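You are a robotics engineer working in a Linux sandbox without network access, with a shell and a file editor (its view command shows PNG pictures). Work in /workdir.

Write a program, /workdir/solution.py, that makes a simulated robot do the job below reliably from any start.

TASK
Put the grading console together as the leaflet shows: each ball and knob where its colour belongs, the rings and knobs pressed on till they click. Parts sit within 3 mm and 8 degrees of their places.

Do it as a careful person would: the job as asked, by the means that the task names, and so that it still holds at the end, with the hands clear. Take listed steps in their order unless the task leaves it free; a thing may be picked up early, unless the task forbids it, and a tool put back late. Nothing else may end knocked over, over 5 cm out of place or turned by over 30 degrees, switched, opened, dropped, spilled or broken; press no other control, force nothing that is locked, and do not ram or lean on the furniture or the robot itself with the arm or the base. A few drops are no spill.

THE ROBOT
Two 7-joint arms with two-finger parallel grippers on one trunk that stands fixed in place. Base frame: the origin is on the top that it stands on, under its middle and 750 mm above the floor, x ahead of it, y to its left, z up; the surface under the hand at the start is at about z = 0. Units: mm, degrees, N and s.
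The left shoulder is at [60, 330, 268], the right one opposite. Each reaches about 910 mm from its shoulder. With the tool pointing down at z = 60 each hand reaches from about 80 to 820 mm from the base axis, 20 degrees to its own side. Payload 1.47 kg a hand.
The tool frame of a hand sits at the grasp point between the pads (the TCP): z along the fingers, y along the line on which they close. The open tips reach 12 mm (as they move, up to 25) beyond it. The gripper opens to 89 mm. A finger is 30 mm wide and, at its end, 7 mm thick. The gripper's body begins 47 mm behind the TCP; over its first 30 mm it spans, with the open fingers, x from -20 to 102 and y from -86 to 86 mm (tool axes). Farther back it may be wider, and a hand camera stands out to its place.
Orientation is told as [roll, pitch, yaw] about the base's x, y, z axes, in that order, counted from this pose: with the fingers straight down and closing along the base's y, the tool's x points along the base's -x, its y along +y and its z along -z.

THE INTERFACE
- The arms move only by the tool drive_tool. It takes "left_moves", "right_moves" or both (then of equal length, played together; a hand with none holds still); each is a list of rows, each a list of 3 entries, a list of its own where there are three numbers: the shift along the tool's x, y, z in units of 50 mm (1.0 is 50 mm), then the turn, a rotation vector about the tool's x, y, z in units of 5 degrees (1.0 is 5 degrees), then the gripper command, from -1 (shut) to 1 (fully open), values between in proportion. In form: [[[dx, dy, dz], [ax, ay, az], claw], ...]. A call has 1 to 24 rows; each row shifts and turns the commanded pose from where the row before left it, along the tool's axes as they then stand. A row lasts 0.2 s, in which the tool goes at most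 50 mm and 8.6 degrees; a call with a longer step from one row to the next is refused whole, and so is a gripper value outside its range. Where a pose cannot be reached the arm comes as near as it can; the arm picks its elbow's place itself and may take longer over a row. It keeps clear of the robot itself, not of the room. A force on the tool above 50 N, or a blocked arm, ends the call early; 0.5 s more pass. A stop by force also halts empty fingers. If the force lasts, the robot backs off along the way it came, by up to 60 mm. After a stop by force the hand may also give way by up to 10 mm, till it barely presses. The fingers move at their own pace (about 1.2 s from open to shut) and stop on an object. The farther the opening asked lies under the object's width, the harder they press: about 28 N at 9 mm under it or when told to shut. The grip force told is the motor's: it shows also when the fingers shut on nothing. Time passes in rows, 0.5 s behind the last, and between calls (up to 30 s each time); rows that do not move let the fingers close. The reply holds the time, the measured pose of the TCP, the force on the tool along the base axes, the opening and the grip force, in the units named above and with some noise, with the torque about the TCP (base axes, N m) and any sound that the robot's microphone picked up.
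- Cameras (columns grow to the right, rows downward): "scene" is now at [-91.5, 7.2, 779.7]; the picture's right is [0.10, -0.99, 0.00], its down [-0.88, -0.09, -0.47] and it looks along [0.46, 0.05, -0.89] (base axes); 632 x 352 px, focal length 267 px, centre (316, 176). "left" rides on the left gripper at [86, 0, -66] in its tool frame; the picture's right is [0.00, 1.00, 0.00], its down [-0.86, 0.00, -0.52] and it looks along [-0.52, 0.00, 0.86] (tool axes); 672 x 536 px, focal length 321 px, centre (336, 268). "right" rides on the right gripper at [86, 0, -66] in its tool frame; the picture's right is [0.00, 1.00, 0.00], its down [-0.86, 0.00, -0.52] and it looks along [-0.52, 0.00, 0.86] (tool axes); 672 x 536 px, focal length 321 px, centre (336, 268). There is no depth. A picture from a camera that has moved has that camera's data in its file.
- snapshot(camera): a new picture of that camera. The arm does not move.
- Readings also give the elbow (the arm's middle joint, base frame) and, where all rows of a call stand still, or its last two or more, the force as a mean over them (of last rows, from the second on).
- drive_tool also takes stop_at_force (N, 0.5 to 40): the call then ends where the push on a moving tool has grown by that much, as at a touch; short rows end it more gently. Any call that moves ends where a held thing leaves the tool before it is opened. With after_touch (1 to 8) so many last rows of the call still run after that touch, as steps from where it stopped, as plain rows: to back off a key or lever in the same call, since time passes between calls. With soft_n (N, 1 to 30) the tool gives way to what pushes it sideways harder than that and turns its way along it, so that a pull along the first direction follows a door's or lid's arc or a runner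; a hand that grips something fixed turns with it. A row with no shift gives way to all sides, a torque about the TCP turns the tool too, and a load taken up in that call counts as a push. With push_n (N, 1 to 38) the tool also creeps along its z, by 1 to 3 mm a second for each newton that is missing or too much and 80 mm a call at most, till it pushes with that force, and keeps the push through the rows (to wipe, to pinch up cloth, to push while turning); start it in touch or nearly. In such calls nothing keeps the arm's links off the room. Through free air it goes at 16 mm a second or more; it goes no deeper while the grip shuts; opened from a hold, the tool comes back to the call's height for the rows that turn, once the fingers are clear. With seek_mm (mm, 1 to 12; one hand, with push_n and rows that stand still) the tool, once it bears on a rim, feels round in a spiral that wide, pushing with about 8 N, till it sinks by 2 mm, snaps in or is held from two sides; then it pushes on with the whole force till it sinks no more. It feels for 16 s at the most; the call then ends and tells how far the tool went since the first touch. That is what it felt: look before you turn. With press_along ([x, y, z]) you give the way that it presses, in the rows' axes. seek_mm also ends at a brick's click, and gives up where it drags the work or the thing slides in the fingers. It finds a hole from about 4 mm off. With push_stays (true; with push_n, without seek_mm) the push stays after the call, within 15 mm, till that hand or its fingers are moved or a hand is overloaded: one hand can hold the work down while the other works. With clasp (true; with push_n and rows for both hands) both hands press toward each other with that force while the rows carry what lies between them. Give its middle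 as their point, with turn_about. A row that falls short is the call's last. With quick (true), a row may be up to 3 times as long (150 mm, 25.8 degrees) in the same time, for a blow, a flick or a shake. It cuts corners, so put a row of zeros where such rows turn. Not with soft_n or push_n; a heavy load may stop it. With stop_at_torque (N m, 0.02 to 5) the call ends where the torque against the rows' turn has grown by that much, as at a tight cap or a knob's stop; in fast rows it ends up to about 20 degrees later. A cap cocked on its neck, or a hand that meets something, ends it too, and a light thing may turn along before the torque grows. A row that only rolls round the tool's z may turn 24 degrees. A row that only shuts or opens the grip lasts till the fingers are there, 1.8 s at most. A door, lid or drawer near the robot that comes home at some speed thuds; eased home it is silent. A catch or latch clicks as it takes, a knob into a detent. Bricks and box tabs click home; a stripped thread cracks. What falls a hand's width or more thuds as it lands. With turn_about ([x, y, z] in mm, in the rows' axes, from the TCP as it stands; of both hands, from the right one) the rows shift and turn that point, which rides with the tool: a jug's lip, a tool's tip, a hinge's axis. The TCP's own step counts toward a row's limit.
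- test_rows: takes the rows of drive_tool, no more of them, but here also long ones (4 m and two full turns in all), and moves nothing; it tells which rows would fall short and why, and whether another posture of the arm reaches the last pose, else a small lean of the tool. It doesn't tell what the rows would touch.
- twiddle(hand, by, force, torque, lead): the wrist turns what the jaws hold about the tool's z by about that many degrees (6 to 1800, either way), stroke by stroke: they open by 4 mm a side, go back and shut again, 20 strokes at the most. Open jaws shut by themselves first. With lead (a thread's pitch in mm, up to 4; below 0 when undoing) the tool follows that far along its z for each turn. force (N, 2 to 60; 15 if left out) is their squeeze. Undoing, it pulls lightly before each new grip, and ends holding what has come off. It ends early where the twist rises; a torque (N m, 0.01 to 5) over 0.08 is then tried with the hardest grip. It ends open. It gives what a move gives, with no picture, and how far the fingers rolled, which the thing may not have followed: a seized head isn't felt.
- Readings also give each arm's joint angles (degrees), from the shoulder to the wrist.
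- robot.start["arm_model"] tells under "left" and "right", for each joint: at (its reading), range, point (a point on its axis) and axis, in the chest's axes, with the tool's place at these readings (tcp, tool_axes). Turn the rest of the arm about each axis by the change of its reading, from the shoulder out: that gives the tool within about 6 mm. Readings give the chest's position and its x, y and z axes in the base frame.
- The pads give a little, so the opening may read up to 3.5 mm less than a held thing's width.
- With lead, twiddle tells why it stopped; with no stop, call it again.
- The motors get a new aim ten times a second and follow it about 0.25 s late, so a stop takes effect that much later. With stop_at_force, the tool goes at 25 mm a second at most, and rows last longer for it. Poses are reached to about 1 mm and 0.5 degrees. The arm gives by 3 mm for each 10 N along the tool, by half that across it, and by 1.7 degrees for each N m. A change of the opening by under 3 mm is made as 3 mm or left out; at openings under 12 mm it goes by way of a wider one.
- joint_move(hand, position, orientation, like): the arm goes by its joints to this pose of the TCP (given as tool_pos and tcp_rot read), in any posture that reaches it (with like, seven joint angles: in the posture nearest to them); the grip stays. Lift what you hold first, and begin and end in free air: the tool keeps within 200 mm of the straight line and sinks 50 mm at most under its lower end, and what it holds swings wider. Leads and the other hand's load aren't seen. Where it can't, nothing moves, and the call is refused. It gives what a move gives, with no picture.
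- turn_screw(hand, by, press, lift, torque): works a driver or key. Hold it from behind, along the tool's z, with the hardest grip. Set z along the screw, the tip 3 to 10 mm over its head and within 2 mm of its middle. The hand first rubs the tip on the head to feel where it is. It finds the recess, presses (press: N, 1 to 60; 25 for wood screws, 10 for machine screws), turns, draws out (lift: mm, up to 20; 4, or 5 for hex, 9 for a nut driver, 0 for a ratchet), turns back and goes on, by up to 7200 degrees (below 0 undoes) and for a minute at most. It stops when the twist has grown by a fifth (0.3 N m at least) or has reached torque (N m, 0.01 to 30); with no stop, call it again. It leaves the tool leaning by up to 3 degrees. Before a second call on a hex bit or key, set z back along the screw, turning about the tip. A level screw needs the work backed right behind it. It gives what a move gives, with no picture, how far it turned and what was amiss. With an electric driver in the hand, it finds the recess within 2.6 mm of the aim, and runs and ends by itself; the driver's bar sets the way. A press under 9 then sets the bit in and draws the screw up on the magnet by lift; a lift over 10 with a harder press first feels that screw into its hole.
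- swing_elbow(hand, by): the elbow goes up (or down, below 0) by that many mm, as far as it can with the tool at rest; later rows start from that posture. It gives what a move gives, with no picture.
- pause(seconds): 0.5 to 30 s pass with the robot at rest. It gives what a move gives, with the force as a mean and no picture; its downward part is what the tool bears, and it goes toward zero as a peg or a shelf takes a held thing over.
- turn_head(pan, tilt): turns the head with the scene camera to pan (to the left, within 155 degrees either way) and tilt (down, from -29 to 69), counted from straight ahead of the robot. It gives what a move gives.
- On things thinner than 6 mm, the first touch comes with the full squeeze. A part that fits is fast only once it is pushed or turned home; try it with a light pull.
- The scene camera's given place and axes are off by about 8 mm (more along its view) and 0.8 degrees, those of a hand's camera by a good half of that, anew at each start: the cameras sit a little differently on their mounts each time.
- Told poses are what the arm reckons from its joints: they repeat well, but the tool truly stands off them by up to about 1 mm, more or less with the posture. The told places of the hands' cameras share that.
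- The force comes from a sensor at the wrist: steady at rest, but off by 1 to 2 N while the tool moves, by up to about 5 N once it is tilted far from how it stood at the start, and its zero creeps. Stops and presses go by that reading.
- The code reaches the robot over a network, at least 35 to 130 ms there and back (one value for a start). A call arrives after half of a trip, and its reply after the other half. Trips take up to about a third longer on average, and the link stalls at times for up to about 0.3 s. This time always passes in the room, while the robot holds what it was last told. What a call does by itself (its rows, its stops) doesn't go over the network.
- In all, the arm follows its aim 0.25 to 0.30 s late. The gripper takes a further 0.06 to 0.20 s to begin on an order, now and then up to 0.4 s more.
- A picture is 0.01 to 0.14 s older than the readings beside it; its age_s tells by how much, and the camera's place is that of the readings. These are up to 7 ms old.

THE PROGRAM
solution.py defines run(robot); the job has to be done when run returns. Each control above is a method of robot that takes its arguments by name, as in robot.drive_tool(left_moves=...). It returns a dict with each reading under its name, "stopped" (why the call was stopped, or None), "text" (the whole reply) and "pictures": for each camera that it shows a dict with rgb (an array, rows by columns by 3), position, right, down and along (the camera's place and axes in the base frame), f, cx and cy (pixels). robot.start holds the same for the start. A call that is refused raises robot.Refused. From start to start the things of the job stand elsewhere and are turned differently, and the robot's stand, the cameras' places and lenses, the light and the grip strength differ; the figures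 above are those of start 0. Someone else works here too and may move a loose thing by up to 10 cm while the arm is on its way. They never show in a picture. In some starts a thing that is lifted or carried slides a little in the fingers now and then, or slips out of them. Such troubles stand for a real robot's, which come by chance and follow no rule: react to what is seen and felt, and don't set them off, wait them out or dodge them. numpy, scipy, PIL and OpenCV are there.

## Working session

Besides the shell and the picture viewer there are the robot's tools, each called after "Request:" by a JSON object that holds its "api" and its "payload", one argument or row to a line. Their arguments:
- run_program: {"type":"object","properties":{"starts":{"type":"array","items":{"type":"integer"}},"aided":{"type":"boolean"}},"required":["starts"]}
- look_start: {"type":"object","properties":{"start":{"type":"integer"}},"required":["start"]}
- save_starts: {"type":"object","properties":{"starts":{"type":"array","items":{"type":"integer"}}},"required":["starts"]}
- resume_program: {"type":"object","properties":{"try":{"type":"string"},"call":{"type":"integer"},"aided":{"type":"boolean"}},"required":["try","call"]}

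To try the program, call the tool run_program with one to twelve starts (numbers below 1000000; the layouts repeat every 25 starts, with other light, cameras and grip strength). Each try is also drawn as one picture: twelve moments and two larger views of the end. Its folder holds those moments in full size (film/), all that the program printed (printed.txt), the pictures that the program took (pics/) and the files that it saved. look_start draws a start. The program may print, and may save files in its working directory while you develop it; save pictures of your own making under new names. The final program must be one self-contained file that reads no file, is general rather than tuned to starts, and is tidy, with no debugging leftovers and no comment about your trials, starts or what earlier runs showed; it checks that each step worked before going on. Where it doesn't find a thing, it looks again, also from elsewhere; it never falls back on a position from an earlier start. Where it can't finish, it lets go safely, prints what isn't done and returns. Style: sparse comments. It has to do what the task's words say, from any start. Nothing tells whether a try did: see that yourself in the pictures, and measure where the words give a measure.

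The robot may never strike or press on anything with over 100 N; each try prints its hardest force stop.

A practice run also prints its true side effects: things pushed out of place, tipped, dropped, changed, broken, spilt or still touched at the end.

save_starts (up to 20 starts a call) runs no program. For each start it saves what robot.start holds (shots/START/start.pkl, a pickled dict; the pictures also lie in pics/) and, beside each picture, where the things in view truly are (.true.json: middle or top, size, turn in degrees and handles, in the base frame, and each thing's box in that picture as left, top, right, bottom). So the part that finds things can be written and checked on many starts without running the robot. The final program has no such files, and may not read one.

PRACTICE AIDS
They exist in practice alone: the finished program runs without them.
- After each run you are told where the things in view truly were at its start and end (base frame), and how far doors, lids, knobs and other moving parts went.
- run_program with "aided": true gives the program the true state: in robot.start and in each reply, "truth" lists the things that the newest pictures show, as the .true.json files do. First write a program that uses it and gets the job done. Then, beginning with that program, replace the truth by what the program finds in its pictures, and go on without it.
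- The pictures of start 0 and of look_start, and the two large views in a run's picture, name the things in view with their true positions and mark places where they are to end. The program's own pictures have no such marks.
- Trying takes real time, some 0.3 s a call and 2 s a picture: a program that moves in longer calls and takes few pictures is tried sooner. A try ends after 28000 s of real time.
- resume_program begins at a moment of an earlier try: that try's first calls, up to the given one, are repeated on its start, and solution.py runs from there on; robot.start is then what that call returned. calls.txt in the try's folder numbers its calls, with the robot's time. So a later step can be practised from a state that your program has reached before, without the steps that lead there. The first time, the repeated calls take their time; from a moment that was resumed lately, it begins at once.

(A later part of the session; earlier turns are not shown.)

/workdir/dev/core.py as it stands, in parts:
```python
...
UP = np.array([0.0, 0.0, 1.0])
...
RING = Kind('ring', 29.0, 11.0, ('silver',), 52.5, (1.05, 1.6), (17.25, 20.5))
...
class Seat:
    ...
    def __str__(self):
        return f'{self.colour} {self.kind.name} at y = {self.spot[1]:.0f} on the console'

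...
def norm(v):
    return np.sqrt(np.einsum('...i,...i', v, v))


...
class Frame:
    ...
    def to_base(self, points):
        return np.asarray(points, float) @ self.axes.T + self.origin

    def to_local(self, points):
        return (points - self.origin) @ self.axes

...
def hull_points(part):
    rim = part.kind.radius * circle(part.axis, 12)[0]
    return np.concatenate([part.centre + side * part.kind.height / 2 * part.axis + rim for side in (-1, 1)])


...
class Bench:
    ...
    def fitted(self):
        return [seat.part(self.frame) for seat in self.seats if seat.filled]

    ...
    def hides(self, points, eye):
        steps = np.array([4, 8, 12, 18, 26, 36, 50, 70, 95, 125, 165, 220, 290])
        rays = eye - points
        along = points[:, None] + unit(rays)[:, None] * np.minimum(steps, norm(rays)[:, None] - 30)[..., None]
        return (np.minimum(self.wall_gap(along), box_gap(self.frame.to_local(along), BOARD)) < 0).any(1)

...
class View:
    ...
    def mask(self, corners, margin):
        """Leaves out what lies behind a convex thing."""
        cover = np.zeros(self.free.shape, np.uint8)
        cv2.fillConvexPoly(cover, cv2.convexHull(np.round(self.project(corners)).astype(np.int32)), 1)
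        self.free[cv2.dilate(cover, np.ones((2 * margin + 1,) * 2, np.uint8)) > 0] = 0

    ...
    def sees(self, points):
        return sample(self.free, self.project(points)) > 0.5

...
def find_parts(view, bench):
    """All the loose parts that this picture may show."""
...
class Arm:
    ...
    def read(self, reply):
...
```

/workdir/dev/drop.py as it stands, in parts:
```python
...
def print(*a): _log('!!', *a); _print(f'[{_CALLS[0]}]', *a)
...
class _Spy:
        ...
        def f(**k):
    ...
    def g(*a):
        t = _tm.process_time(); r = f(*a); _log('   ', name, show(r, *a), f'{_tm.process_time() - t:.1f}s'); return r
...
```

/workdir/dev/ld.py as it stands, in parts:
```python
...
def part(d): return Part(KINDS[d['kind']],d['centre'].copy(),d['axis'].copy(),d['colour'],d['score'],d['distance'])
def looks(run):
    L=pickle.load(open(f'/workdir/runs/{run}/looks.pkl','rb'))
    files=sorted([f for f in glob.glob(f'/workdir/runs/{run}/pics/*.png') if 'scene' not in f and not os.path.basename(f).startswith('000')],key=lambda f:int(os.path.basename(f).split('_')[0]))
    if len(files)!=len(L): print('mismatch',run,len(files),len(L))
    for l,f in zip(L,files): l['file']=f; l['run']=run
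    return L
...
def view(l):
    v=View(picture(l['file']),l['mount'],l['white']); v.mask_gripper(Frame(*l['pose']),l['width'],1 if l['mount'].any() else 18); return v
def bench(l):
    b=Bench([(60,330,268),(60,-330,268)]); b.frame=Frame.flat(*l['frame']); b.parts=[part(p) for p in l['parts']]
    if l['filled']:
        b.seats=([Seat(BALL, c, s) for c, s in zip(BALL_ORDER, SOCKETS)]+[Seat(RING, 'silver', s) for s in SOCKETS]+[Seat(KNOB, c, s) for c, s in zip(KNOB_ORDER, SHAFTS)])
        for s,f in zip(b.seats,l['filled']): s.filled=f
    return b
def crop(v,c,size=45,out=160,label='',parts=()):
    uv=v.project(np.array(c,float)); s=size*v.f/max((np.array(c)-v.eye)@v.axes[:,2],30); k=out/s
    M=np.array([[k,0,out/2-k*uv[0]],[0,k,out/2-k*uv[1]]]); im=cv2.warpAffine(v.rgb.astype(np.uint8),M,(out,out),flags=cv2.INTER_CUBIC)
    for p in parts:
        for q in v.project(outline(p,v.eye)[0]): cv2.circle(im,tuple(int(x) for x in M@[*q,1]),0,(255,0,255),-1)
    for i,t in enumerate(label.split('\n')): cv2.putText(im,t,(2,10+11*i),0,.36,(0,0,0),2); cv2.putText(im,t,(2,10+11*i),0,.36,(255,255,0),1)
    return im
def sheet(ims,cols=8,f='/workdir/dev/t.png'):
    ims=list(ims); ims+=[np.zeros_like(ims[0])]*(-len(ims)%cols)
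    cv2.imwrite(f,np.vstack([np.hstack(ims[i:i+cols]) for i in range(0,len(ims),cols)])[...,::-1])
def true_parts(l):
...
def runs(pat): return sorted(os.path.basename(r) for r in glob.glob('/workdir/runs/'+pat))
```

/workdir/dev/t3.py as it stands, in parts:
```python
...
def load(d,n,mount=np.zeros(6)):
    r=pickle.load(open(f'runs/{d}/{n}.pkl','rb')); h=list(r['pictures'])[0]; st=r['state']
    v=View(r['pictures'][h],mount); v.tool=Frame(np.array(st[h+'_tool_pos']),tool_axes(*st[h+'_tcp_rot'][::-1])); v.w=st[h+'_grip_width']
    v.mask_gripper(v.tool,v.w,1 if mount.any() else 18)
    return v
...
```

```bash
cd /workdir; cat src/e_job.py
```

```text
class Job:
    def __init__(self, robot):
        self.robot = robot
        self.arms = [Arm(robot, 'left'), Arm(robot, 'right')]
        self.bench = Bench([arm.shoulder for arm in self.arms])
        self.planner = Planner(self.arms, self.bench)
        self.last_seen, self.misses, self.empty_grasps, self.hints = None, 0, [], []

    @property
    def arm(self):
        return self.planner.active

    def go(self, plan):
        if plan is None:
            raise Setback('no hand can get there')
        if plan.arm is not self.arm:
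            self.arm.park(self.bench)
            self.planner.active = plan.arm
            self.bench.frame = plan.arm.console or self.bench.frame
        try:
            plan.arm.travel(plan.hover, plan.joints, self.bench)
        except Refusal:
            self.planner.failed.append((plan.arm, plan.pose))
            raise

    def look_at(self, target, distance, sights=FROM_ABOVE, arms=None):
        """A picture of the target, or None if no camera gets to see it."""
        for _ in range(3):
            plan = self.planner.view(target, distance, sights, arms)
            if plan is None:
                return None
            try:
                self.go(plan)
                return self.arm.look()
            except Refusal:
                continue

    def find_console(self):
        for arm in self.arms:
            arm.park(self.bench)
        for pan, tilt in ((0, 60), (35, 55), (-35, 55), (0, 42)):
            self.robot.turn_head(pan=pan, tilt=tilt)
            for guess in console_guesses(View(self.robot.snapshot(camera='scene')['pictures']['scene'])):
                self.bench.frame = guess
                view = self.look_at(guess.to_base([*SOCKETS[1], PLATE_TOP]), 300)
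                frame, score = fit_console(view, self.bench, 40) if view else (None, 0)
                if score > 0.4:
                    self.bench.frame = Frame.flat(*frame.origin[:2], frame.yaw)
                    return view
        raise Setback('the console was not found')

    def calibrate_hand(self, arm, views):
        """Finds how the hand's camera sits on its mount, from looks at the console from several sides."""
        yaws = [arm.pose.yaw for _ in views]
        sightings = [(view, fit_console(view, self.bench, 12)[0]) for view in views]
        for distance in (300, 170, 190, 220, 260)[len(views):]:
            sights = [(cost + 40 * sum(abs(wrap(yaw - used)) < 85 for used in yaws), yaw, tilt)
                      for cost, yaw, tilt in FROM_ABOVE]
            view = self.look_at(self.bench.frame.to_base([*SOCKETS[1], PLATE_TOP]), distance, sights, [arm])
            frame, score = fit_console(view, self.bench, 14) if view else (None, 0)
            if score > 0.4:
                yaws.append(arm.pose.yaw)
                sightings.append((view, frame))
            if len(sightings) == 3:
                break
        if len(sightings) < 2:
            raise Setback(f'the {arm.name} camera did not get a clear look at the console')
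        arm.mount, arm.console = calibrate(sightings, self.bench)
        self.bench.frame = arm.console
        arm.white = light_cast([view for view, _ in sightings], self.bench.frame)

    def follow_console(self):
        """Looks whether the console has been shifted, and takes its new place."""
        view = self.look_at(self.bench.frame.to_base([*SOCKETS[1], PLATE_TOP]), 260)
        (frame, score), old = fit_console(view, self.bench, 25) if view else (None, 0), self.bench.frame
        if score > 0.5 and max(norm((frame.origin - old.origin)[:2]), 2 * abs(wrap(frame.yaw - old.yaw))) > 2:
            for arm in self.arms:
                arm.console = Frame.flat(*frame.to_base(old.to_local(arm.console.origin))[:2],
                                         arm.console.yaw + frame.yaw - old.yaw)
            self.bench.frame = self.arm.console

    def get_ready(self):
        view = self.find_console()
        first = self.arm
        for arm in sorted(self.arms, key=lambda arm: arm is not first):
            self.calibrate_hand(arm, [view] if arm is first else [])
            for spot in self.bench.frame.to_base(SURVEY):
                if arm is min(self.arms, key=lambda other: norm(spot - other.shoulder)):
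                    self.scan(self.look_at(spot, 290, arms=[arm]))

    def scan(self, view):
        """Brings the list of loose parts up to date with a picture; gives those that it shows."""
        def untried(part):
            return part and (part.score > 0.6 or all(norm(part.centre - spot) > 8 for spot in self.empty_grasps))

        if view is None:
            return []
        matches = list(filter(untried, find_parts(view, self.bench)))
        self.hints += [part for part in matches if not part.certain]
        found, kept = [part for part in matches if part.certain], []
        for old in self.bench.parts:
            new, again = next((p for p in found if p.overlaps(old)), None), refind(view, self.bench, old)
            if untried(again) and (new is None or again.score > new.score - 0.1 * old.way_known):
                found, new = [p for p in found if p is not new] + [again], again
            if new is None:
                rim = hull_points(old)
                plain = view.sees(rim).all() and not self.bench.hides(rim + 2 * UP, view.eye).any()
                if not (plain and norm(old.centre - view.eye) < max(old.distance - 40, 260)):
                    kept.append(old)
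            elif new.distance > max(old.distance + 30, 260) and new.score < old.score + 0.15:
                found.remove(new)
                kept.append(old)
        self.bench.parts = kept + found
        return found

    def see_again(self, part, view):
        """The part as this picture shows it, taken for the nearest one of its kind and colour."""
        alike = [p for p in self.scan(view) if (p.kind, p.colour) == (part.kind, part.colour)]
        if not alike:
            self.bench.parts = [p for p in self.bench.parts if p is not part]
            self.planner.failed.append((self.arm, self.arm.pose))
            raise Setback('it is not where it was')
        seen = min(alike, key=lambda p: (not p.certain, norm(p.centre - part.centre)))
        if seen.kind is KNOB and not seen.lying:
            seen.axis = -UP if bore_contrast(view, seen) > BORE_CONTRAST else UP
        return seen

    def find(self, seat):
        """The loose parts for this seat; looks round, from where it was last seen, till there is one."""
        spots = list(self.bench.frame.to_base(SURVEY + WIDER_SURVEY))
        if self.last_seen is not None:
            spots.sort(key=lambda spot: norm(spot - self.last_seen))
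            spots.insert(0, self.last_seen * [1, 1, 0] + 20 * UP)
        looks = [(spot, 290, FROM_ABOVE) for spot in spots] + [(spot, 230, FROM_ASIDE) for spot in spots[:10]]
        taken = 0
        while not any(map(seat.takes, self.bench.parts)):
            known = self.bench.parts + self.bench.fitted()
            hints = [hint for hint in self.hints if seat.takes(hint) and not any(map(hint.overlaps, known))]
            if hints and taken >= len(SURVEY):
                hint = max(hints, key=lambda p: p.score)
                self.bench.parts.append(hint)
                self.scan(self.look_at(hint.centre, 200))
                self.hints = [other for other in self.hints if not other.overlaps(hint)]
            elif taken < len(looks):
                self.scan(self.look_at(*looks[taken]))
                taken += 1
            else:
                raise Missing('it is nowhere to be seen')
        return [part for part in self.bench.parts if seat.takes(part)]

    def tell_ends(self, knob):
        """Looks at both ends of a lying knob, and gives it with its axis pointing away from the hole."""
        contrasts = {}
        for side in (1, -1):
            sights = [(0.1 * abs(off) + 0.1 * abs(tilt - 48), heading(-side * knob.axis) + off, tilt)
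                      for off in (0, -20, 20, -35, 35, -50, 50) for tilt in (48, 38, 28)]
            view = self.look_at(knob.centre + side * KNOB.height / 2 * knob.axis, 205, sights)
            if view:
                seen = max((fit_resting(view, k, 4.0, self.bench) for k in (knob, knob.flipped())), key=lambda p: p.score)
                if seen.score > 0.45:
                    contrasts[side] = bore_contrast(view, seen)
                else:
                    self.planner.failed.append((self.arm, self.arm.pose))
        if not contrasts:
            return self.see_again(knob, self.look_at(knob.centre, 200))
        knob.axis = knob.axis * (1 if contrasts.get(-1, BORE_CONTRAST) > contrasts.get(1, BORE_CONTRAST) else -1)
        knob.way_known = True
        return knob

    def choose(self, seat):
        def cost(part):
            plan = self.planner.grasp(part, seat)
            return (plan.cost if plan else 200) - 150 * min(part.score, 0.62)

        parts = self.find(seat)
        return min(parts, key=cost) if len(parts) > 1 else parts[0]

    def line_up(self, seat):
        """Hovers over a part for this seat, and gives it with the plan to grasp it."""
        part, plan, fresh = self.choose(seat), None, False
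        for _ in range(7):
            self.last_seen = part.centre
            if part.lying and not part.way_known:
                part, fresh = (self.tell_ends(part) if part.distance < 260
                               else self.see_again(part, self.look_at(part.centre, 200))), False
                continue
            plan = self.planner.grasp(part, seat) or (plan.adjusted(part) if fresh else None)
            if plan is None:
                self.see_again(part, self.look_at(part.centre, 200))
                self.planner.failed.append((self.arm, self.arm.pose))
                raise Setback('there is no room to grasp it')
            if fresh and plan.at_hand():
                return part, plan
            self.go(plan)
            self.arm.grip(plan.width)
            part, fresh = self.see_again(part, self.arm.look()), True
        raise Setback('the hand could not be lined up with it')

    def fetch(self, seat):
        part, plan = self.line_up(seat)
        arm, size = self.arm, plan.held.across
        arm.grip(plan.width)
        arm.line(plan.pose.shifted(30 * UP * (part.centre[2] < 40) + 15 * UP))
        arm.feel(plan.pose, 6, step=4)
        if norm(arm.pose.origin - plan.pose.origin) > 3.5:
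            self.planner.failed.append((arm, plan.pose))
            raise Setback('the hand met something on its way down')
        arm.grip(size - 12)
        if not size - 4.5 < arm.width < size + 2:
            arm.grip(plan.width)
            self.empty_grasps.append(part.centre)
            raise Setback('the fingers did not close on it')
        self.bench.parts.remove(part)
        held = arm.pose.part_to_local(part)
        squared = [0, 1, 0] if abs(held.axis[1]) > 0.7 else [1, 0, 1]
        arm.held = replace(held, centre=held.centre * [1, 0, 1], axis=unit(held.axis * squared))
        if part.kind is BALL:
            arm.held.axis = -UP
        self.misses = 0
        arm.rise(CARRY_HEIGHT)

    def check_grip(self):
        arm = self.arm
        view = arm.look()
        arm.held = fit_held(view, arm.pose, arm.held)
        view.mask(arm.pose.to_base(hull_points(arm.held)), 4)
        return view

    def deliver(self, seat):
        """Carries the held part to its seat, or to a free spot if it has to be gripped anew."""
        view = None
        for _ in range(4):
            plan = self.misses < 2 and self.planner.seating(self.arm, self.arm.held, seat)
            if not plan:
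                break
            if view and plan.at_hand():
                return self.insert(seat, plan, view)
            self.go(plan)
            view = self.check_grip()
        self.set_down(seat)

    def set_down(self, seat):
        arm, plan = self.arm, self.planner.set_down(self.arm.held, seat)
        self.go(plan)
        self.scan(self.check_grip())
        planned, actual = (plan.pose.to_base(hull_points(held)) for held in (plan.held, arm.held))
        goal = plan.pose.shifted((planned[:, 2].min() - actual[:, 2].min()) * UP)
        if self.bench.gap(np.r_[actual, plan.pose.to_base(gripper_points(round(plan.width)))]).min() > 2:
            arm.line(goal.shifted(25 * UP))
            arm.feel(goal.shifted(-1.0 * UP), 4, step=2)
        if arm.pose.origin[2] > max(goal.origin[2], plan.pose.origin[2]) + 5:
            self.planner.failed.append((arm, plan.pose))
            raise Setback('the spot to set it down was not free')
        self.release(plan.width)

    def release(self, width):
        arm = self.arm
        part, arm.held = arm.pose.part_to_base(arm.held), None
        arm.grip(width)
        self.last_seen = part.centre
        arm.rise(CARRY_HEIGHT)

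    def insert(self, seat, plan, view):
        arm = self.arm
        frame, score = fit_console(view, self.bench, 4)
        goal = plan.pose
        if score > 0.35:
            goal = goal.shifted(seat.part(frame).centre - seat.part(self.bench.frame).centre)
        arm.clicked = False
        above = goal.shifted((15 if seat.kind is KNOB else 12) * UP)
        arm.line(above)
        if norm((arm.pose.origin - above.origin)[:2]) > 0.35:
            arm.line(above)
        arm.feel(goal.shifted(-(0 if seat.kind is BALL else 2) * UP), 7, step=1.2)
        if seat.kind is KNOB and arm.pose.origin[2] > goal.origin[2] + 4.5:
            arm.drive([(np.zeros(3), np.zeros(3))] * 6, push_n=8, seek_mm=4, press_along=(-UP @ arm.pose.axes).tolist())
        if arm.pose.origin[2] > goal.origin[2] + (10 if seat.kind is BALL else 4.5):
            self.misses += 1
            raise Setback('it did not slide onto its seat')
        seat.filled = True
        self.release(plan.width)
        seat.clicked = arm.clicked

    def secure(self, seat):
        """Checks that the part sits on its seat, and presses it home if it has to click."""
        plan = self.planner.pressing(seat)
        self.go(plan)
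        arm, expected = self.arm, seat.part(self.bench.frame)
        view = arm.look()
        part = fit_seated(view, expected)
        if not is_seated(view, part, expected):
            seat.filled = seat.clicked = False
            self.last_seen = expected.centre
            self.scan(view)
            self.follow_console()
            raise Setback('it is not on its seat')
        if seat.kind is not BALL:
            touch = plan.pose.shifted((part.centre - plan.pose.to_base(plan.held.centre)) * [1, 1, 0])
            arm.grip(plan.width)
            arm.clicked = seat.clicked
            for force in (24, 32, 40):
                arm.line(touch.shifted(4 * UP))
                arm.feel(touch.shifted(-19 * UP), force, step=1.0)
                if arm.clicked:
                    break
            arm.rise(CARRY_HEIGHT)
            seat.clicked = arm.clicked
            if not seat.clicked:
                self.planner.failed.append((arm, plan.pose))
                raise Setback('it did not click')
        seat.done = True

    def complete(self, seat):
        self.last_seen, setbacks = None, 0
        for _ in range(30):
            try:
                if self.arm.held:
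                    self.deliver(seat)
                elif seat.filled:
                    self.secure(seat)
                else:
                    self.fetch(seat)
            except Setback as setback:
                print(f'{seat}: {setback}')
                setbacks += 1
                if isinstance(setback, Slip):
                    self.last_seen = setback.part.centre
                    self.arm.call('pause', seconds=1.5)
                if isinstance(setback, Missing) or setbacks > 10:
                    break
                with suppress(Setback):
                    self.arm.rise(CARRY_HEIGHT)
            if seat.done:
                break
        self.let_go(seat)

    def let_go(self, seat):
        """Leaves the hand empty and lifted."""
        arm = self.arm
        with suppress(Setback):
            if arm.held:
                self.set_down(seat)
        with suppress(Setback):
            if arm.held:
                arm.feel(arm.pose.shifted(-arm.pose.origin[2] * UP), 4)
                self.release(arm.held.across + 12)
            arm.rise(CARRY_HEIGHT)

    def inspect(self):
        """Looks over the console and reopens the seats whose part is not seen in place."""
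        view = self.look_at(self.bench.frame.to_base([0, 0, PLATE_TOP]), 240)
        for seat in self.bench.seats:
            expected = seat.part(self.bench.frame)
            if seat.done and not (view and is_seated(view, fit_seated(view, expected), expected)):
                seat.done = False

    def assemble(self):
        self.get_ready()
        for round_ in range(3):
            for seat in self.bench.seats:
                beneath = [s for s in self.bench.seats if s.spot == seat.spot and s.kind is BALL and s is not seat]
                if not seat.done and all(s.done for s in beneath):
                    self.complete(seat)
            if round_ == 0:
                self.inspect()
            if all(seat.done for seat in self.bench.seats):
                break


def run(robot):
    job = Job(robot)
    try:
        job.assemble()
    except Setback as setback:
        print(f'Stopped: {setback}')
    with suppress(Setback):
        job.arm.park(job.bench)
    left = [str(seat) for seat in job.bench.seats if not seat.done]
    print('Not done: ' + '; '.join(left) if left else 'The console is put together.')
```

```bash
cd /workdir; cat dev/ld.py dev/ev.py dev/rep.py dev/drops.py dev/show.py dev/drop.py dev/extra.py dev/build.py dev/ed.py dev/lg.sh; ls runs | tail -30; df -h . | tail -1
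```

```text
import os; os.environ['OMP_NUM_THREADS']=os.environ['OPENBLAS_NUM_THREADS']='1'
import sys,pickle,json,glob,time; sys.path.insert(0,'/workdir/dev')
from core import *
import core
cv2.setNumThreads(1)
KINDS=dict(ball=BALL,ring=RING,knob=KNOB)
def part(d): return Part(KINDS[d['kind']],d['centre'].copy(),d['axis'].copy(),d['colour'],d['score'],d['distance'])
def looks(run):
    L=pickle.load(open(f'/workdir/runs/{run}/looks.pkl','rb'))
    files=sorted([f for f in glob.glob(f'/workdir/runs/{run}/pics/*.png') if 'scene' not in f and not os.path.basename(f).startswith('000')],key=lambda f:int(os.path.basename(f).split('_')[0]))
    if len(files)!=len(L): print('mismatch',run,len(files),len(L))
    for l,f in zip(L,files): l['file']=f; l['run']=run
    return L
def picture(f):
    j=json.load(open(f[:-4]+'.json')); j['rgb']=cv2.imread(f)[...,::-1].copy(); return j
def view(l):
    v=View(picture(l['file']),l['mount'],l['white']); v.mask_gripper(Frame(*l['pose']),l['width'],1 if l['mount'].any() else 18); return v
def bench(l):
    b=Bench([(60,330,268),(60,-330,268)]); b.frame=Frame.flat(*l['frame']); b.parts=[part(p) for p in l['parts']]
    if l['filled']:
        b.seats=([Seat(BALL, c, s) for c, s in zip(BALL_ORDER, SOCKETS)]+[Seat(RING, 'silver', s) for s in SOCKETS]+[Seat(KNOB, c, s) for c, s in zip(KNOB_ORDER, SHAFTS)])
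        for s,f in zip(b.seats,l['filled']): s.filled=f
    return b
def crop(v,c,size=45,out=160,label='',parts=()):
    uv=v.project(np.array(c,float)); s=size*v.f/max((np.array(c)-v.eye)@v.axes[:,2],30); k=out/s
    M=np.array([[k,0,out/2-k*uv[0]],[0,k,out/2-k*uv[1]]]); im=cv2.warpAffine(v.rgb.astype(np.uint8),M,(out,out),flags=cv2.INTER_CUBIC)
    for p in parts:
        for q in v.project(outline(p,v.eye)[0]): cv2.circle(im,tuple(int(x) for x in M@[*q,1]),0,(255,0,255),-1)
    for i,t in enumerate(label.split('\n')): cv2.putText(im,t,(2,10+11*i),0,.36,(0,0,0),2); cv2.putText(im,t,(2,10+11*i),0,.36,(255,255,0),1)
    return im
def sheet(ims,cols=8,f='/workdir/dev/t.png'):
    ims=list(ims); ims+=[np.zeros_like(ims[0])]*(-len(ims)%cols)
    cv2.imwrite(f,np.vstack([np.hstack(ims[i:i+cols]) for i in range(0,len(ims),cols)])[...,::-1])
def true_parts(l):
    T=l['truth']; T=T['things'] if isinstance(T,dict) else T; out=[]
    for t in T:
        n,c=t['name'],np.array(t['centre'],float)
        k=RING if 'ring' in n else BALL if 'trackball' in n else KNOB if 'knob' in n else None
        if k is None: continue
        p=Part(k,c,colour='silver' if k is RING else n.split()[0]); p.tilt=t['tilt']; p.yaw=t['yaw']; p.box=t.get('box')
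        if k is KNOB and 50<t['tilt']<130: p.axis=level(t['yaw']+90.)
        out.append(p)
    return out
def runs(pat): return sorted(os.path.basename(r) for r in glob.glob('/workdir/runs/'+pat))
# evaluate find_parts on labelled looks: ev.py pattern [step]
exec(open('/workdir/dev/ld.py').read())
from multiprocessing import Pool
def one(l):
    v=view(l); b=bench(l); t=time.process_time(); F=find_parts(v,b); F=[p for p in F if p.certain or os.environ.get('WEAK')]; t=time.process_time()-t
    return [dict(kind=p.kind.name,centre=p.centre,axis=p.axis,colour=p.colour,score=p.score,distance=p.distance) for p in F],t
if __name__=='__main__':
    L=[l for pat in sys.argv[1].split(',') for r in runs(pat) for l in looks(r) if l['why'] in ('get_ready','line_up','find') and l['mount'].any() and not l['held']]
    L=L[::int(sys.argv[2]) if len(sys.argv)>2 else 1]
    with Pool(2) as P: R=P.map(one,L,4)
    for l,(F,t) in zip(L,R): l['found']=F; l['t']=t
    pickle.dump(L,open('/workdir/dev/ev.pkl','wb'))
exec(open('/workdir/dev/ld.py').read())
import collections
L=pickle.load(open('/workdir/dev/ev.pkl','rb'))
C=collections.Counter(); bad=collections.defaultdict(list); err=collections.defaultdict(list); tps=[]
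def cls(p): return p.kind.name+('-lying' if p.lying else '')
for l in L:
    v=view(l); b=bench(l); F=[part(d) for d in l['found']]; used=set()
    T=[p for p in true_parts(l) if not any(f.kind is p.kind and norm(f.centre-p.centre)<8 for f in b.fitted()) and p.centre[2]<75]
    for p in T:
        h=hull_points(p); vis=(v.sees(h)&~b.hides(h+2*UP,v.eye)).mean(); d=norm(p.centre-v.eye); rng='near' if d<260 else 'mid' if d<400 else 'far'
        m=[f for f in F if f.kind is p.kind and norm((f.centre-p.centre)[:2])<p.kind.radius*.8]
        if m:
            f=m[0]; used.add(id(f)); e=norm((f.centre-p.centre)[:2]); tilt=np.degrees(np.arccos(np.clip(f.axis[2],-1,1)))
            if f.colour!=p.colour: k='colour'
            elif f.lying!=p.lying: k='pose'
            elif p.lying and abs(f.axis@p.axis)<.96: k='yaw'
            elif p.kind is RING and abs(tilt-p.tilt)>6: k='tilt'
            elif e>3.5: k='off'
            else: k='ok'; tps.append((l,f,p))
            err[cls(p),rng].append(e)
            if k!='ok': bad[k].append((l,f.centre,[f],f'{f.colour} s{f.score:.2f} e{e:.0f} t{p.tilt}/{tilt:.0f} d{d:.0f}'))
            C[cls(p),rng,k]+=1
        elif vis>.85 and d<400:
            C[cls(p),rng,'miss']+=1; bad['miss'].append((l,p.centre,[],f'{p.colour} {cls(p)} d{d:.0f}'))
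    for f in F:
        if id(f) not in used: C[cls(f),f.colour,'FP']+=1; bad['FP'].append((l,f.centre,[f],f'{f.colour} {cls(f)} s{f.score:.2f}\nd{f.distance:.0f} z{f.centre[2]:.0f}'))
keys=sorted({k[:2] for k in C})
for k in keys: print(k,{q[2]:n for q,n in C.items() if q[:2]==k}, 'err %.1f'%np.median(err[k]) if err[k] else '')
print(len(L),'looks; time %.2f max %.2f'%(np.mean([l['t'] for l in L]),max(l['t'] for l in L)),{k:len(x) for k,x in bad.items()})
if len(sys.argv)>1:
    B=sum([bad[k] for k in sys.argv[1].split(',')],[]); B=B[::max(1,-(-len(B)//48))]
    sheet([crop(view(l),c,85,150,f"{l['run'][-3:]} {l['call']}\n{s}",ps) for l,c,ps,s in B],8)
S=collections.defaultdict(list)
for l,f,p in tps: S[cls(p),p.colour if p.colour in('white','grey') else ''].append(f.score)
for k,s in sorted(S.items()): print(k,len(s),np.round(np.percentile(s,[0,5,20,50,90]),2))
print('FP',np.round(np.percentile([ps[0].score for _,_,ps,_ in bad['FP']] or [0],[50,80,95,100]),2))
# the true pose of dropped parts, and what was seen, at the first look after each slip
exec(open('/workdir/dev/ld.py').read())
import re
ims=[]
for r in runs(sys.argv[1]):
    L=looks(r); log=open(f'/workdir/runs/{r}/log.txt').read().split('\n'); call=0
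    for i,s in enumerate(log):
        m=re.match(r' (\d+) ',s)
        if m: call=int(m[1])
        if 'slipped' in s and sys.argv[2] in s:
            col=s.split()[1]; K=KINDS[s.split()[2]]
            before=[l for l in L if l['call']<=call][-1]; after=[l for l in L if l['call']>call][:1]
            for l in after:
                b=bench(l); v=view(l); T0=true_parts(before)
                T=[p for p in true_parts(l) if p.kind is K and p.colour==col and not any(q.kind is K and norm(q.centre-p.centre)<2 for q in T0)]
                for p in T[:1]:
                    F=[f for f in find_parts(v,b) if f.kind is K and norm(f.centre-p.centre)<20]
                    loc=b.frame.to_local(p.centre).round().astype(int).tolist()
                    t=f"{r[-3:]} {l['call']} {loc}\nt{p.tilt} "+(f"s{F[0].score:.2f} t{np.degrees(np.arccos(F[0].axis[2])):.0f} e{norm(F[0].centre-p.centre):.0f}" if F else 'MISS')
                    ims.append(crop(v,p.centre,110 if K is RING else 75,160,t,F[:1]))
sheet(ims,8)
# show.py RUN:CALL[:x,y,z[:size]] ...
exec(open('/workdir/dev/ld.py').read())
ims=[]
for a in sys.argv[1:]:
    a=a.split(':'); run=[r for r in runs('*start'+a[0])][-1]
    l=[l for l in looks(run) if l['call']>=int(a[1])][0]; v=view(l); b=bench(l)
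    c=b.frame.to_base([float(x) for x in a[2].split(',')]); size=float(a[3]) if len(a)>3 else 150
    ims.append(crop(v,c,size,320,f"{a[0]} {l['call']} {l['why']}",[p for p in b.parts if norm(p.centre-c)<60]))
sheet(ims,4)
import pickle as _pk, time as _tm, traceback as _tb, copy as _cp, sys as _sys
_LOG, _LOOKS, _JOB = [], [], []
def _r(v, n=1): return np.round(np.asarray(v, float), n).tolist()
def _p(p): return f'{p.colour} {p.kind.name} {_r(p.centre)} {_r(p.axis, 2)} s{p.score:.2f}'
def _d(p): return dict(kind=p.kind.name, centre=p.centre.copy(), axis=p.axis.copy(), colour=p.colour, score=p.score, distance=p.distance)
def _log(*a): _LOG.append(' '.join(map(str, a)))
_print = print
def print(*a): _log('!!', *a); _print(f'[{_CALLS[0]}]', *a)
_CALLS = [0]; _TRUTH = [None]; _T0 = _tm.time()
class _Abort(Exception): pass
class _Spy:
    def __init__(s, robot): s._r = robot; s.start = robot.start; s.Refused = robot.Refused
    def __getattr__(s, n):
        def f(**k):
            if _CALLS[0] > 760 or sum(l.startswith('!!') for l in _LOG) > 30: raise _Abort()
            r = getattr(s._r, n)(**k); _CALLS[0] += 1
            if n == 'snapshot': _TRUTH[0] = r.get('truth')
            h = k.get('hand') or ('left' if 'left_moves' in k else 'right' if 'right_moves' in k else None)
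            if h:
                _log(f' {_CALLS[0]} t{r["clock"]} {n[:5]} {h[0]}', {a: b for a, b in k.items() if a in ('stop_at_force', 'seek_mm')} or '', r[h + '_tool_pos'], r[h + '_tcp_rot'], 'F', r[h + '_ft_force'], 'w', r[h + '_grip_width'],
                     _r(r[h + '_joint angles'], 0) if n == 'joint_move' else '', (r['stopped'] or '')[:110], r.get('heard', ''))
            return r
        return f
def _look(self, f=Arm.look):
    v = f(self); b = _JOB[0].bench; why = _sys._getframe(1).f_code.co_name
    if why == 'look_at': why = _sys._getframe(2).f_code.co_name
    _LOOKS.append(dict(call=_CALLS[0], arm=self.name, why=why, pose=(self.pose.origin, self.pose.axes), width=float(self.width), mount=self.mount, white=self.white,
                       frame=(*b.frame.origin[:2], b.frame.yaw), parts=[_d(p) for p in b.parts], filled=[s.filled for s in b.seats], held=self.held and _d(self.held), truth=_TRUTH[0]))
    _log(f' {_CALLS[0]} LOOK {why}'); return v
Arm.look = _look
def _wrap(name, show):
    f = globals()[name]
    def g(*a):
        t = _tm.process_time(); r = f(*a); _log('   ', name, show(r, *a), f'{_tm.process_time() - t:.1f}s'); return r
    globals()[name] = g
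#AID
_wrap('find_parts', lambda r, *a: ' | '.join(map(_p, r)))
_wrap('fit_held', lambda r, v, t, h: f'{_p(h)} -> {_p(r)}')
_wrap('fit_seated', lambda r, v, e: f'{_r(r.centre - e.centre)} {_p(r)}')
_wrap('fit_console', lambda r, v, b, s: f'{_r(r[0].origin - b.frame.origin, 2)} {r[0].yaw - b.frame.yaw:.2f} s{r[1]:.2f}')
_wrap('calibrate', lambda r, *a: f'{_r(r[0], 2)} {_r(r[1].origin, 2)} {r[1].yaw:.2f}')
_wrap('bore_contrast', lambda r, *a: f'{r:.3f}')
def _go(self, plan, f=Job.go):
    if plan: _log('  PLAN', _sys._getframe(1).f_code.co_name, plan.arm.name, f'cost {plan.cost:.1f}', _r(plan.pose.origin), _r(plan.joints, 0), plan.width, _p(plan.held) if plan.held else '')
    f(self, plan)
Job.go = _go
def _complete(self, seat, f=Job.complete): _log('====', seat); f(self, seat)
Job.complete = _complete
def _init(self, robot, f=Job.__init__): _JOB[:] = [self]; f(self, robot)
Job.__init__ = _init
_RNG = [None]; _DROPPED = set()
def _deliver(self, seat, f=Job.deliver):
    arm = self.arm
    if _RNG[0] is None: _RNG[0] = np.random.default_rng(int(abs(arm.pose.origin).sum() * 100))
    rng = _RNG[0]
    if seat not in _DROPPED and seat.kind is not BALL:
        plan = self.planner.seating(arm, arm.held, seat)
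        if plan:
            _DROPPED.add(seat)
            if rng.random() < 0.8:
                way = (plan.hover.origin - arm.pose.origin) * [1, 1, 0]
                end = plan.hover.origin - unit(way) * rng.uniform(0, min(130, norm(way))) + rng.normal(0, 8, 3) * [1, 1, 0]
                end[2] = max(plan.hover.origin[2], arm.pose.origin[2])
                a, b = Frame(end - 45 * unit(way), plan.hover.axes), Frame(end, plan.hover.axes)
                q = arm.posture(self.bench, a, b)
                if q is not None and self.bench.air_gap(a.to_base(arm.body())).min() > 10 and self.bench.air_gap(b.to_base(arm.body())).min() > 10:
                    arm.travel(a, q, self.bench)
                    held, arm.held = arm.held, None
                    arm.asked_width = min(89, held.across + 14)
                    arm.line(b, rng.uniform(12, 25))
                    _log('  DROP at', _r(self.bench.frame.to_local(b.origin)))
                    raise Slip(arm.pose.part_to_base(held))
    f(self, seat)
Job.deliver = _deliver
def run(robot, f=run):
    t = _tm.time(), _tm.process_time()
    try: f(_Spy(robot))
    except _Abort: _print('ABORTED')
    except Exception: _print(_tb.format_exc()[-1200:])
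    finally:
        open('log.txt', 'w').write('\n'.join(_LOG)); _pk.dump(_LOOKS, open('looks.pkl', 'wb'))
        _print(f'calls {_CALLS[0]} looks {len(_LOOKS)} seeks {sum("seek_mm" in l for l in _LOG)} real {_tm.time() - t[0]:.0f} cpu {_tm.process_time() - t[1]:.0f}')
import pickle as _pk, time as _tm, traceback as _tb, copy as _cp, sys as _sys
_LOG, _LOOKS, _JOB = [], [], []
def _r(v, n=1): return np.round(np.asarray(v, float), n).tolist()
def _p(p): return f'{p.colour} {p.kind.name} {_r(p.centre)} {_r(p.axis, 2)} s{p.score:.2f}'
def _d(p): return dict(kind=p.kind.name, centre=p.centre.copy(), axis=p.axis.copy(), colour=p.colour, score=p.score, distance=p.distance)
def _log(*a): _LOG.append(' '.join(map(str, a)))
_print = print
def print(*a): _log('!!', *a); _print(f'[{_CALLS[0]}]', *a)
_CALLS = [0]; _TRUTH = [None]; _T0 = _tm.time()
class _Abort(Exception): pass
class _Spy:
    def __init__(s, robot): s._r = robot; s.start = robot.start; s.Refused = robot.Refused
    def __getattr__(s, n):
        def f(**k):
            if _CALLS[0] > 520 or sum(l.startswith('!!') for l in _LOG) > 13: raise _Abort()
            r = getattr(s._r, n)(**k); _CALLS[0] += 1
            if n == 'snapshot': _TRUTH[0] = r.get('truth')
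            h = k.get('hand') or ('left' if 'left_moves' in k else 'right' if 'right_moves' in k else None)
            if h:
                _log(f' {_CALLS[0]} t{r["clock"]} {n[:5]} {h[0]}', {a: b for a, b in k.items() if a in ('stop_at_force', 'seek_mm')} or '', r[h + '_tool_pos'], r[h + '_tcp_rot'], 'F', r[h + '_ft_force'], 'w', r[h + '_grip_width'],
                     _r(r[h + '_joint angles'], 0) if n == 'joint_move' else '', (r['stopped'] or '')[:110], r.get('heard', ''))
            return r
        return f
def _look(self, f=Arm.look):
    v = f(self); b = _JOB[0].bench; why = _sys._getframe(1).f_code.co_name
    if why == 'look_at': why = _sys._getframe(2).f_code.co_name
    _LOOKS.append(dict(call=_CALLS[0], arm=self.name, why=why, pose=(self.pose.origin, self.pose.axes), width=float(self.width), mount=self.mount, white=self.white,
                       frame=(*b.frame.origin[:2], b.frame.yaw), parts=[_d(p) for p in b.parts], filled=[s.filled for s in b.seats], held=self.held and _d(self.held), truth=_TRUTH[0]))
    _log(f' {_CALLS[0]} LOOK {why}'); return v
Arm.look = _look
def _wrap(name, show):
    f = globals()[name]
    def g(*a):
        t = _tm.process_time(); r = f(*a); _log('   ', name, show(r, *a), f'{_tm.process_time() - t:.1f}s'); return r
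    globals()[name] = g
#AID
_wrap('find_parts', lambda r, *a: ' | '.join(map(_p, r)))
_wrap('fit_held', lambda r, v, t, h: f'{_p(h)} -> {_p(r)}')
_wrap('fit_seated', lambda r, v, e: f'{_r(r.centre - e.centre)} {_p(r)}')
_wrap('fit_console', lambda r, v, b, s: f'{_r(r[0].origin - b.frame.origin, 2)} {r[0].yaw - b.frame.yaw:.2f} s{r[1]:.2f}')
_wrap('calibrate', lambda r, *a: f'{_r(r[0], 2)} {_r(r[1].origin, 2)} {r[1].yaw:.2f}')
_wrap('bore_contrast', lambda r, *a: f'{r:.3f}')
def _go(self, plan, f=Job.go):
    if plan: _log('  PLAN', _sys._getframe(1).f_code.co_name, plan.arm.name, f'cost {plan.cost:.1f}', _r(plan.pose.origin), _r(plan.joints, 0), plan.width, _p(plan.held) if plan.held else '')
    f(self, plan)
Job.go = _go
def _complete(self, seat, f=Job.complete): _log('====', seat); f(self, seat)
Job.complete = _complete
def _init(self, robot, f=Job.__init__): _JOB[:] = [self]; f(self, robot)
Job.__init__ = _init
def run(robot, f=run):
    t = _tm.time(), _tm.process_time()
    try: f(_Spy(robot))
    except _Abort: _print('ABORTED')
    except Exception: _print(_tb.format_exc()[-1200:])
    finally:
        open('log.txt', 'w').write('\n'.join(_LOG)); _pk.dump(_LOOKS, open('looks.pkl', 'wb'))
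        _print(f'calls {_CALLS[0]} looks {len(_LOOKS)} seeks {sum("seek_mm" in l for l in _LOG)} real {_tm.time() - t[0]:.0f} cpu {_tm.process_time() - t[1]:.0f}')
import glob,sys
src='\n\n'.join(open(f).read() for f in sorted(glob.glob('/workdir/src/[a-z]_*.py')))
open('/workdir/dev/core.py','w').write(src)
if len(sys.argv)>1:
    extra=''.join('\n\n'+open(f).read() for f in sys.argv[1:] if f!='clean')
    open('/workdir/solution.py','w').write(src+extra)
def sub(f,a,b,n=1):
    s=open(f).read(); assert s.count(a)>=1,(f,a); open(f,'w').write(s.replace(a,b) if n==0 else s.replace(a,b,n))
def between(f,a,b,new):
    s=open(f).read(); i=s.index(a); j=s.index(b,i) if b else len(s); open(f,'w').write(s[:i]+new+s[j:])
g,v,c,d,e=['/workdir/src/'+n for n in ('a_geometry.py','b_vision.py','c_arm.py','d_plan.py','e_job.py')]
#!/bin/bash
# usage: lg.sh run range [keep find_parts]
sed -n "$2" runs/$1/log.txt | { [ -n "$3" ] && cat || grep -v 'find_parts'; } | sed 's/stopped in row \([0-9]*\).*was asked; the commanded pose[ a-z]*/STOP\1/; s/\[-\?0.0, -\?0.0, 1.0\]/UP/g; s/\[-\?0.0, -\?0.0, -1.0\]/DN/g; s/{.stop_at_force.: \([0-9]*\)}/f\1/; s/\.0\([],]\)/\1/g; s/, /,/g; s/ 0.0s$//' | cut -c1-${4:-170}
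011_start208
011_start210
011_start211
011_start214
011_start216
011_start218
011_start219
011_start221
012_start219
012_start221
012_start301
012_start303
012_start306
012_start309
012_start313
012_start315
012_start317
012_start320
012_start323
012_start324
013_start403
013_start408
013_start409
013_start410
013_start414
013_start415
013_start417
013_start419
013_start421
013_start423
/dev/vda        252G  4.0G   78G   5% /
```

```bash
cd /workdir; grep -h "refused" runs/01[0-3]*/log.txt | sed 's/^!! [a-z]* [a-z]* at y = [-0-9]* on the console: //' | sed 's/[0-9.]\+/N/g' | sort | uniq -c | sort -rn | head; grep -c refused runs/013*/log.txt; for r in runs/013*; do echo $r; grep '^!!' $r/log.txt | grep -v slipped | sed 's/ on the console//' | cut -c1-110 | uniq -c; done
```

```text
     37 joint_move was refused: it found no way there; nothing moved
runs/013_start403/log.txt:3
runs/013_start408/log.txt:0
runs/013_start409/log.txt:0
runs/013_start410/log.txt:0
runs/013_start414/log.txt:0
runs/013_start415/log.txt:3
runs/013_start417/log.txt:9
runs/013_start419/log.txt:1
runs/013_start421/log.txt:0
runs/013_start423/log.txt:12
runs/013_start403
      2 !! silver ring at y = 0: it did not slide onto its seat
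      1 !! red knob at y = 128: the fingers did not close on it
      8 !! green knob at y = 64: it is not where it was
      6 !! green knob at y = 64: there is no room to grasp it
      3 !! green knob at y = 64: joint_move was refused: it found no way there; nothing moved
      1 !! The console is put together.
runs/013_start408
      2 !! silver ring at y = 0: it did not slide onto its seat
      1 !! silver ring at y = 0: the fingers did not close on it
      8 !! silver ring at y = 0: it did not slide onto its seat
      2 !! silver ring at y = -108: it did not slide onto its seat
      1 !! The console is put together.
runs/013_start409
      1 !! white knob at y = -128: the fingers did not close on it
      1 !! white knob at y = -128: it is not where it was
      1 !! The console is put together.
runs/013_start410
      1 !! silver ring at y = 0: it did not slide onto its seat
      1 !! silver ring at y = 0: the hand met something on its way down
      4 !! silver ring at y = 0: it did not slide onto its seat
      1 !! silver ring at y = 0: it is not on its seat
      3 !! silver ring at y = 0: it did not slide onto its seat
      1 !! The console is put together.
runs/013_start414
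      1 !! orange ball at y = -108: the hand met something on its way down
      1 !! silver ring at y = 0: it is nowhere to be seen
      3 !! silver ring at y = -108: it is not where it was
      1 !! silver ring at y = -108: it is nowhere to be seen
     10 !! white knob at y = -128: the hand could not be lined up with it
      3 !! silver ring at y = 0: it is not where it was
      1 !! silver ring at y = 0: it is nowhere to be seen
runs/013_start415
      1 !! blue knob at y = 0: joint_move was refused: it found no way there; nothing moved
      2 !! white knob at y = -128: it is not where it was
      2 !! white knob at y = -128: joint_move was refused: it found no way there; nothing moved
      1 !! The console is put together.
runs/013_start417
     10 !! silver ring at y = 0: it did not slide onto its seat
      9 !! green knob at y = 64: joint_move was refused: it found no way there; nothing moved
      1 !! The console is put together.
runs/013_start419
      1 !! silver ring at y = -108: it is nowhere to be seen
      1 !! red knob at y = 128: it is not where it was
      1 !! red knob at y = 128: joint_move was refused: it found no way there; nothing moved
      2 !! silver ring at y = -108: it is nowhere to be seen
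      1 !! Not done: silver ring at y = -108
runs/013_start421
     10 !! silver ring at y = 0: no hand can get there
      1 !! silver ring at y = -108: it is not where it was
      1 !! silver ring at y = -108: it is nowhere to be seen
      1 !! green knob at y = 64: the fingers did not close on it
      1 !! blue knob at y = 0: it is nowhere to be seen
      1 !! silver ring at y = 0: the hand was stopped on its way up
      1 !! silver ring at y = 0: it is not on its seat
      1 !! silver ring at y = 0: it is nowhere to be seen
      1 !! silver ring at y = -108: it is nowhere to be seen
      1 !! blue knob at y = 0: it is nowhere to be seen
      2 !! silver ring at y = 0: it is not where it was
      4 !! silver ring at y = 0: the spot to set it down was not free
runs/013_start423
      6 !! silver ring at y = 0: it did not slide onto its seat
      1 !! silver ring at y = 0: the hand was stopped on its way up
      1 !! silver ring at y = 0: it is not on its seat
      2 !! silver ring at y = 0: it did not slide onto its seat
      1 !! red knob at y = 128: the fingers did not close on it
      7 !! red knob at y = 128: joint_move was refused: it found no way there; nothing moved
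      5 !! yellow knob at y = -64: joint_move was refused: it found no way there; nothing moved
      1 !! The console is put together.
```

```bash
cd /workdir; cat > dev/ringset.py <<'EOF'
# looks that show a loose ring on the console or leaning on something
exec(open('/workdir/dev/ld.py').read())
S=[]
for r in runs('013_*')+runs('012_*')+runs('014_*'):
    for l in looks(r):
        if not l['mount'].any() or l['truth'] is None: continue
        b=bench(l); v=None
        hold=l['held'] and Frame(*l['pose']).to_base(l['held']['centre'])
        for p in true_parts(l):
            if p.kind is not RING or p.centre[2]>85 or (l['held'] and norm(hold-p.centre)<15): continue
            if any(f.kind is RING and norm(f.centre-p.centre)<3 for f in b.fitted()): continue
            if p.centre[2]<45 and min(p.tilt,180-p.tilt)<4: continue
            v=v or view(l); h=hull_points(p); vis=(v.sees(h)&~b.hides(h+2*UP,v.eye)).mean(); d=norm(p.centre-v.eye)
            if vis>.7 and d<380: S.append((l,p.centre,p.tilt,b.frame.to_local(p.centre),d,vis))
pickle.dump(S,open('/workdir/dev/rings.pkl','wb'))
import collections
C=collections.Counter((l['run'],tuple(loc.round().astype(int).tolist()),t) for l,c,t,loc,d,vis in S)
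for k,n in C.items():
    if k[1][2]>40: print(k,n)
print(len(S))
EOF
python3 dev/build.py; python3 dev/ringset.py
```

```text
('013_start403', (7, 38, 53), 0) 3
('013_start403', (7, 39, 53), 0) 1
('013_start403', (8, 39, 53), 0) 2
('013_start408', (-62, -43, 53), 0) 8
('013_start408', (-61, -43, 53), 0) 4
('013_start408', (-11, -37, 60), 15) 2
('013_start408', (-31, -108, 54), 0) 2
('013_start408', (-31, -109, 54), 0) 2
('013_start409', (-9, -64, 53), 0) 2
('013_start409', (-11, -63, 53), 0) 2
('013_start409', (4, -51, 53), 0) 2
('013_start410', (-5, 6, 62), 21) 4
('013_start410', (9, 7, 60), 16) 2
('013_start410', (10, 7, 59), 14) 2
('013_start410', (10, 9, 59), 14) 2
('013_start410', (15, 18, 54), 3) 3
('013_start410', (-31, 1, 59), 13) 3
('013_start410', (16, 18, 54), 3) 10
('013_start410', (16, 17, 54), 3) 19
('013_start410', (15, 19, 54), 3) 6
('013_start414', (-32, -48, 53), 0) 22
('013_start414', (-33, -49, 53), 0) 28
('013_start414', (-39, -54, 64), 0) 28
('013_start414', (-38, -53, 64), 0) 18
('013_start415', (13, -42, 53), 0) 1
('013_start415', (13, -41, 53), 0) 4
('013_start417', (-28, 0, 54), 0) 4
('013_start417', (8, -37, 53), 0) 1
('013_start417', (9, -37, 53), 0) 3
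('013_start417', (10, -37, 53), 0) 3
('013_start417', (10, -36, 53), 0) 4
('013_start417', (8, -36, 53), 0) 2
('013_start417', (-4, -67, 53), 0) 2
('013_start419', (-28, -36, 61), 17) 20
('013_start421', (-32, -17, 62), 21) 2
('013_start421', (-81, -50, 53), 0) 2
('013_start421', (-32, -15, 62), 21) 4
('013_start421', (-32, 4, 65), 0) 22
('013_start421', (-33, 3, 65), 0) 1
('013_start421', (-30, 2, 64), 0) 7
('013_start421', (-30, 0, 53), 0) 6
('013_start421', (-29, 3, 64), 0) 20
('013_start421', (-29, 1, 53), 0) 16
('013_start423', (-19, -26, 62), 20) 3
('013_start423', (-67, -135, 53), 0) 2
('013_start423', (-12, -24, 62), 19) 2
('013_start423', (-6, -20, 61), 19) 1
('013_start423', (-6, -21, 61), 19) 1
('013_start423', (-2, -18, 61), 18) 2
('013_start423', (13, -11, 59), 13) 2
('013_start423', (16, -15, 54), 3) 2
('013_start423', (-30, 0, 59), 13) 1
('013_start423', (18, -17, 54), 3) 5
('013_start423', (-33, 5, 59), 12) 3
('013_start423', (16, -18, 54), 3) 1
441
```

```bash
cd /workdir; cat > dev/ringev.py <<'EOF'
exec(open('/workdir/dev/ld.py').read())
from multiprocessing import Pool
import collections
S=pickle.load(open('/workdir/dev/rings.pkl','rb'))
G=collections.defaultdict(list)
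for s in S:
    l,c,t,loc,d,vis=s
    if l['held'] and len(sys.argv)>2: continue
    G[l['run'],tuple(np.round(loc/4)),t//3].append(s)
S=[s for g in G.values() for s in g[::max(1,len(g)//3)][:3]]
def one(s):
    l,c,t,loc,d,vis=s; v=view(l); b=bench(l)
    if l['held']: v.mask(Frame(*l['pose']).to_base(hull_points(part(l['held']))),4)
    t0=time.process_time()
    F=[f for f in find_parts(v,b) if f.kind is RING and norm(f.centre-c)<14]; t0=time.process_time()-t0
    F.sort(key=lambda f:norm(f.centre-c))
    if not F: k='miss'; txt='MISS'
    else:
        f=F[0]; tilt=np.degrees(np.arccos(f.axis[2])); e=f.centre-c
        k='weak' if not f.certain else 'off' if norm(e)>3 else 'tilt' if abs(tilt-t)>6 else 'ok'; txt=f"{k} s{f.score:.2f} t{tilt:.0f} e{norm(e[:2]):.0f},{e[2]:.0f}"
    return k,('con' if c[2]>45 else 'low')+('-tilt' if min(t,180-t)>4 else ''),crop(v,c,110,160,f"{l['run'][-3:]} {l['call']} {loc.round().astype(int).tolist()}\nt{t} d{d:.0f} {l['why']}\n{txt}",F[:1]),t0
with Pool(2) as P: R=P.map(one,S,2)
print(sorted(collections.Counter((r[1],r[0]) for r in R).items()), 'time %.2f %.2f'%(np.mean([r[3] for r in R]),max(r[3] for r in R)))
ims=[r[2] for r in R if r[0] in sys.argv[1].split(',')]
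if ims: sheet(ims[::-(-len(ims)//48)],8)
EOF
time python3 dev/ringev.py miss,weak,off,tilt
```

```text
[(('con', 'miss'), 22), (('con', 'off'), 6), (('con', 'ok'), 30), (('con', 'weak'), 9), (('con-tilt', 'miss'), 24), (('con-tilt', 'off'), 1), (('con-tilt', 'ok'), 7), (('con-tilt', 'weak'), 2), (('low-tilt', 'miss'), 8), (('low-tilt', 'off'), 8), (('low-tilt', 'ok'), 75)] time 2.21 4.19
real	3m41.731s
user	7m2.114s
sys	0m13.024s
```

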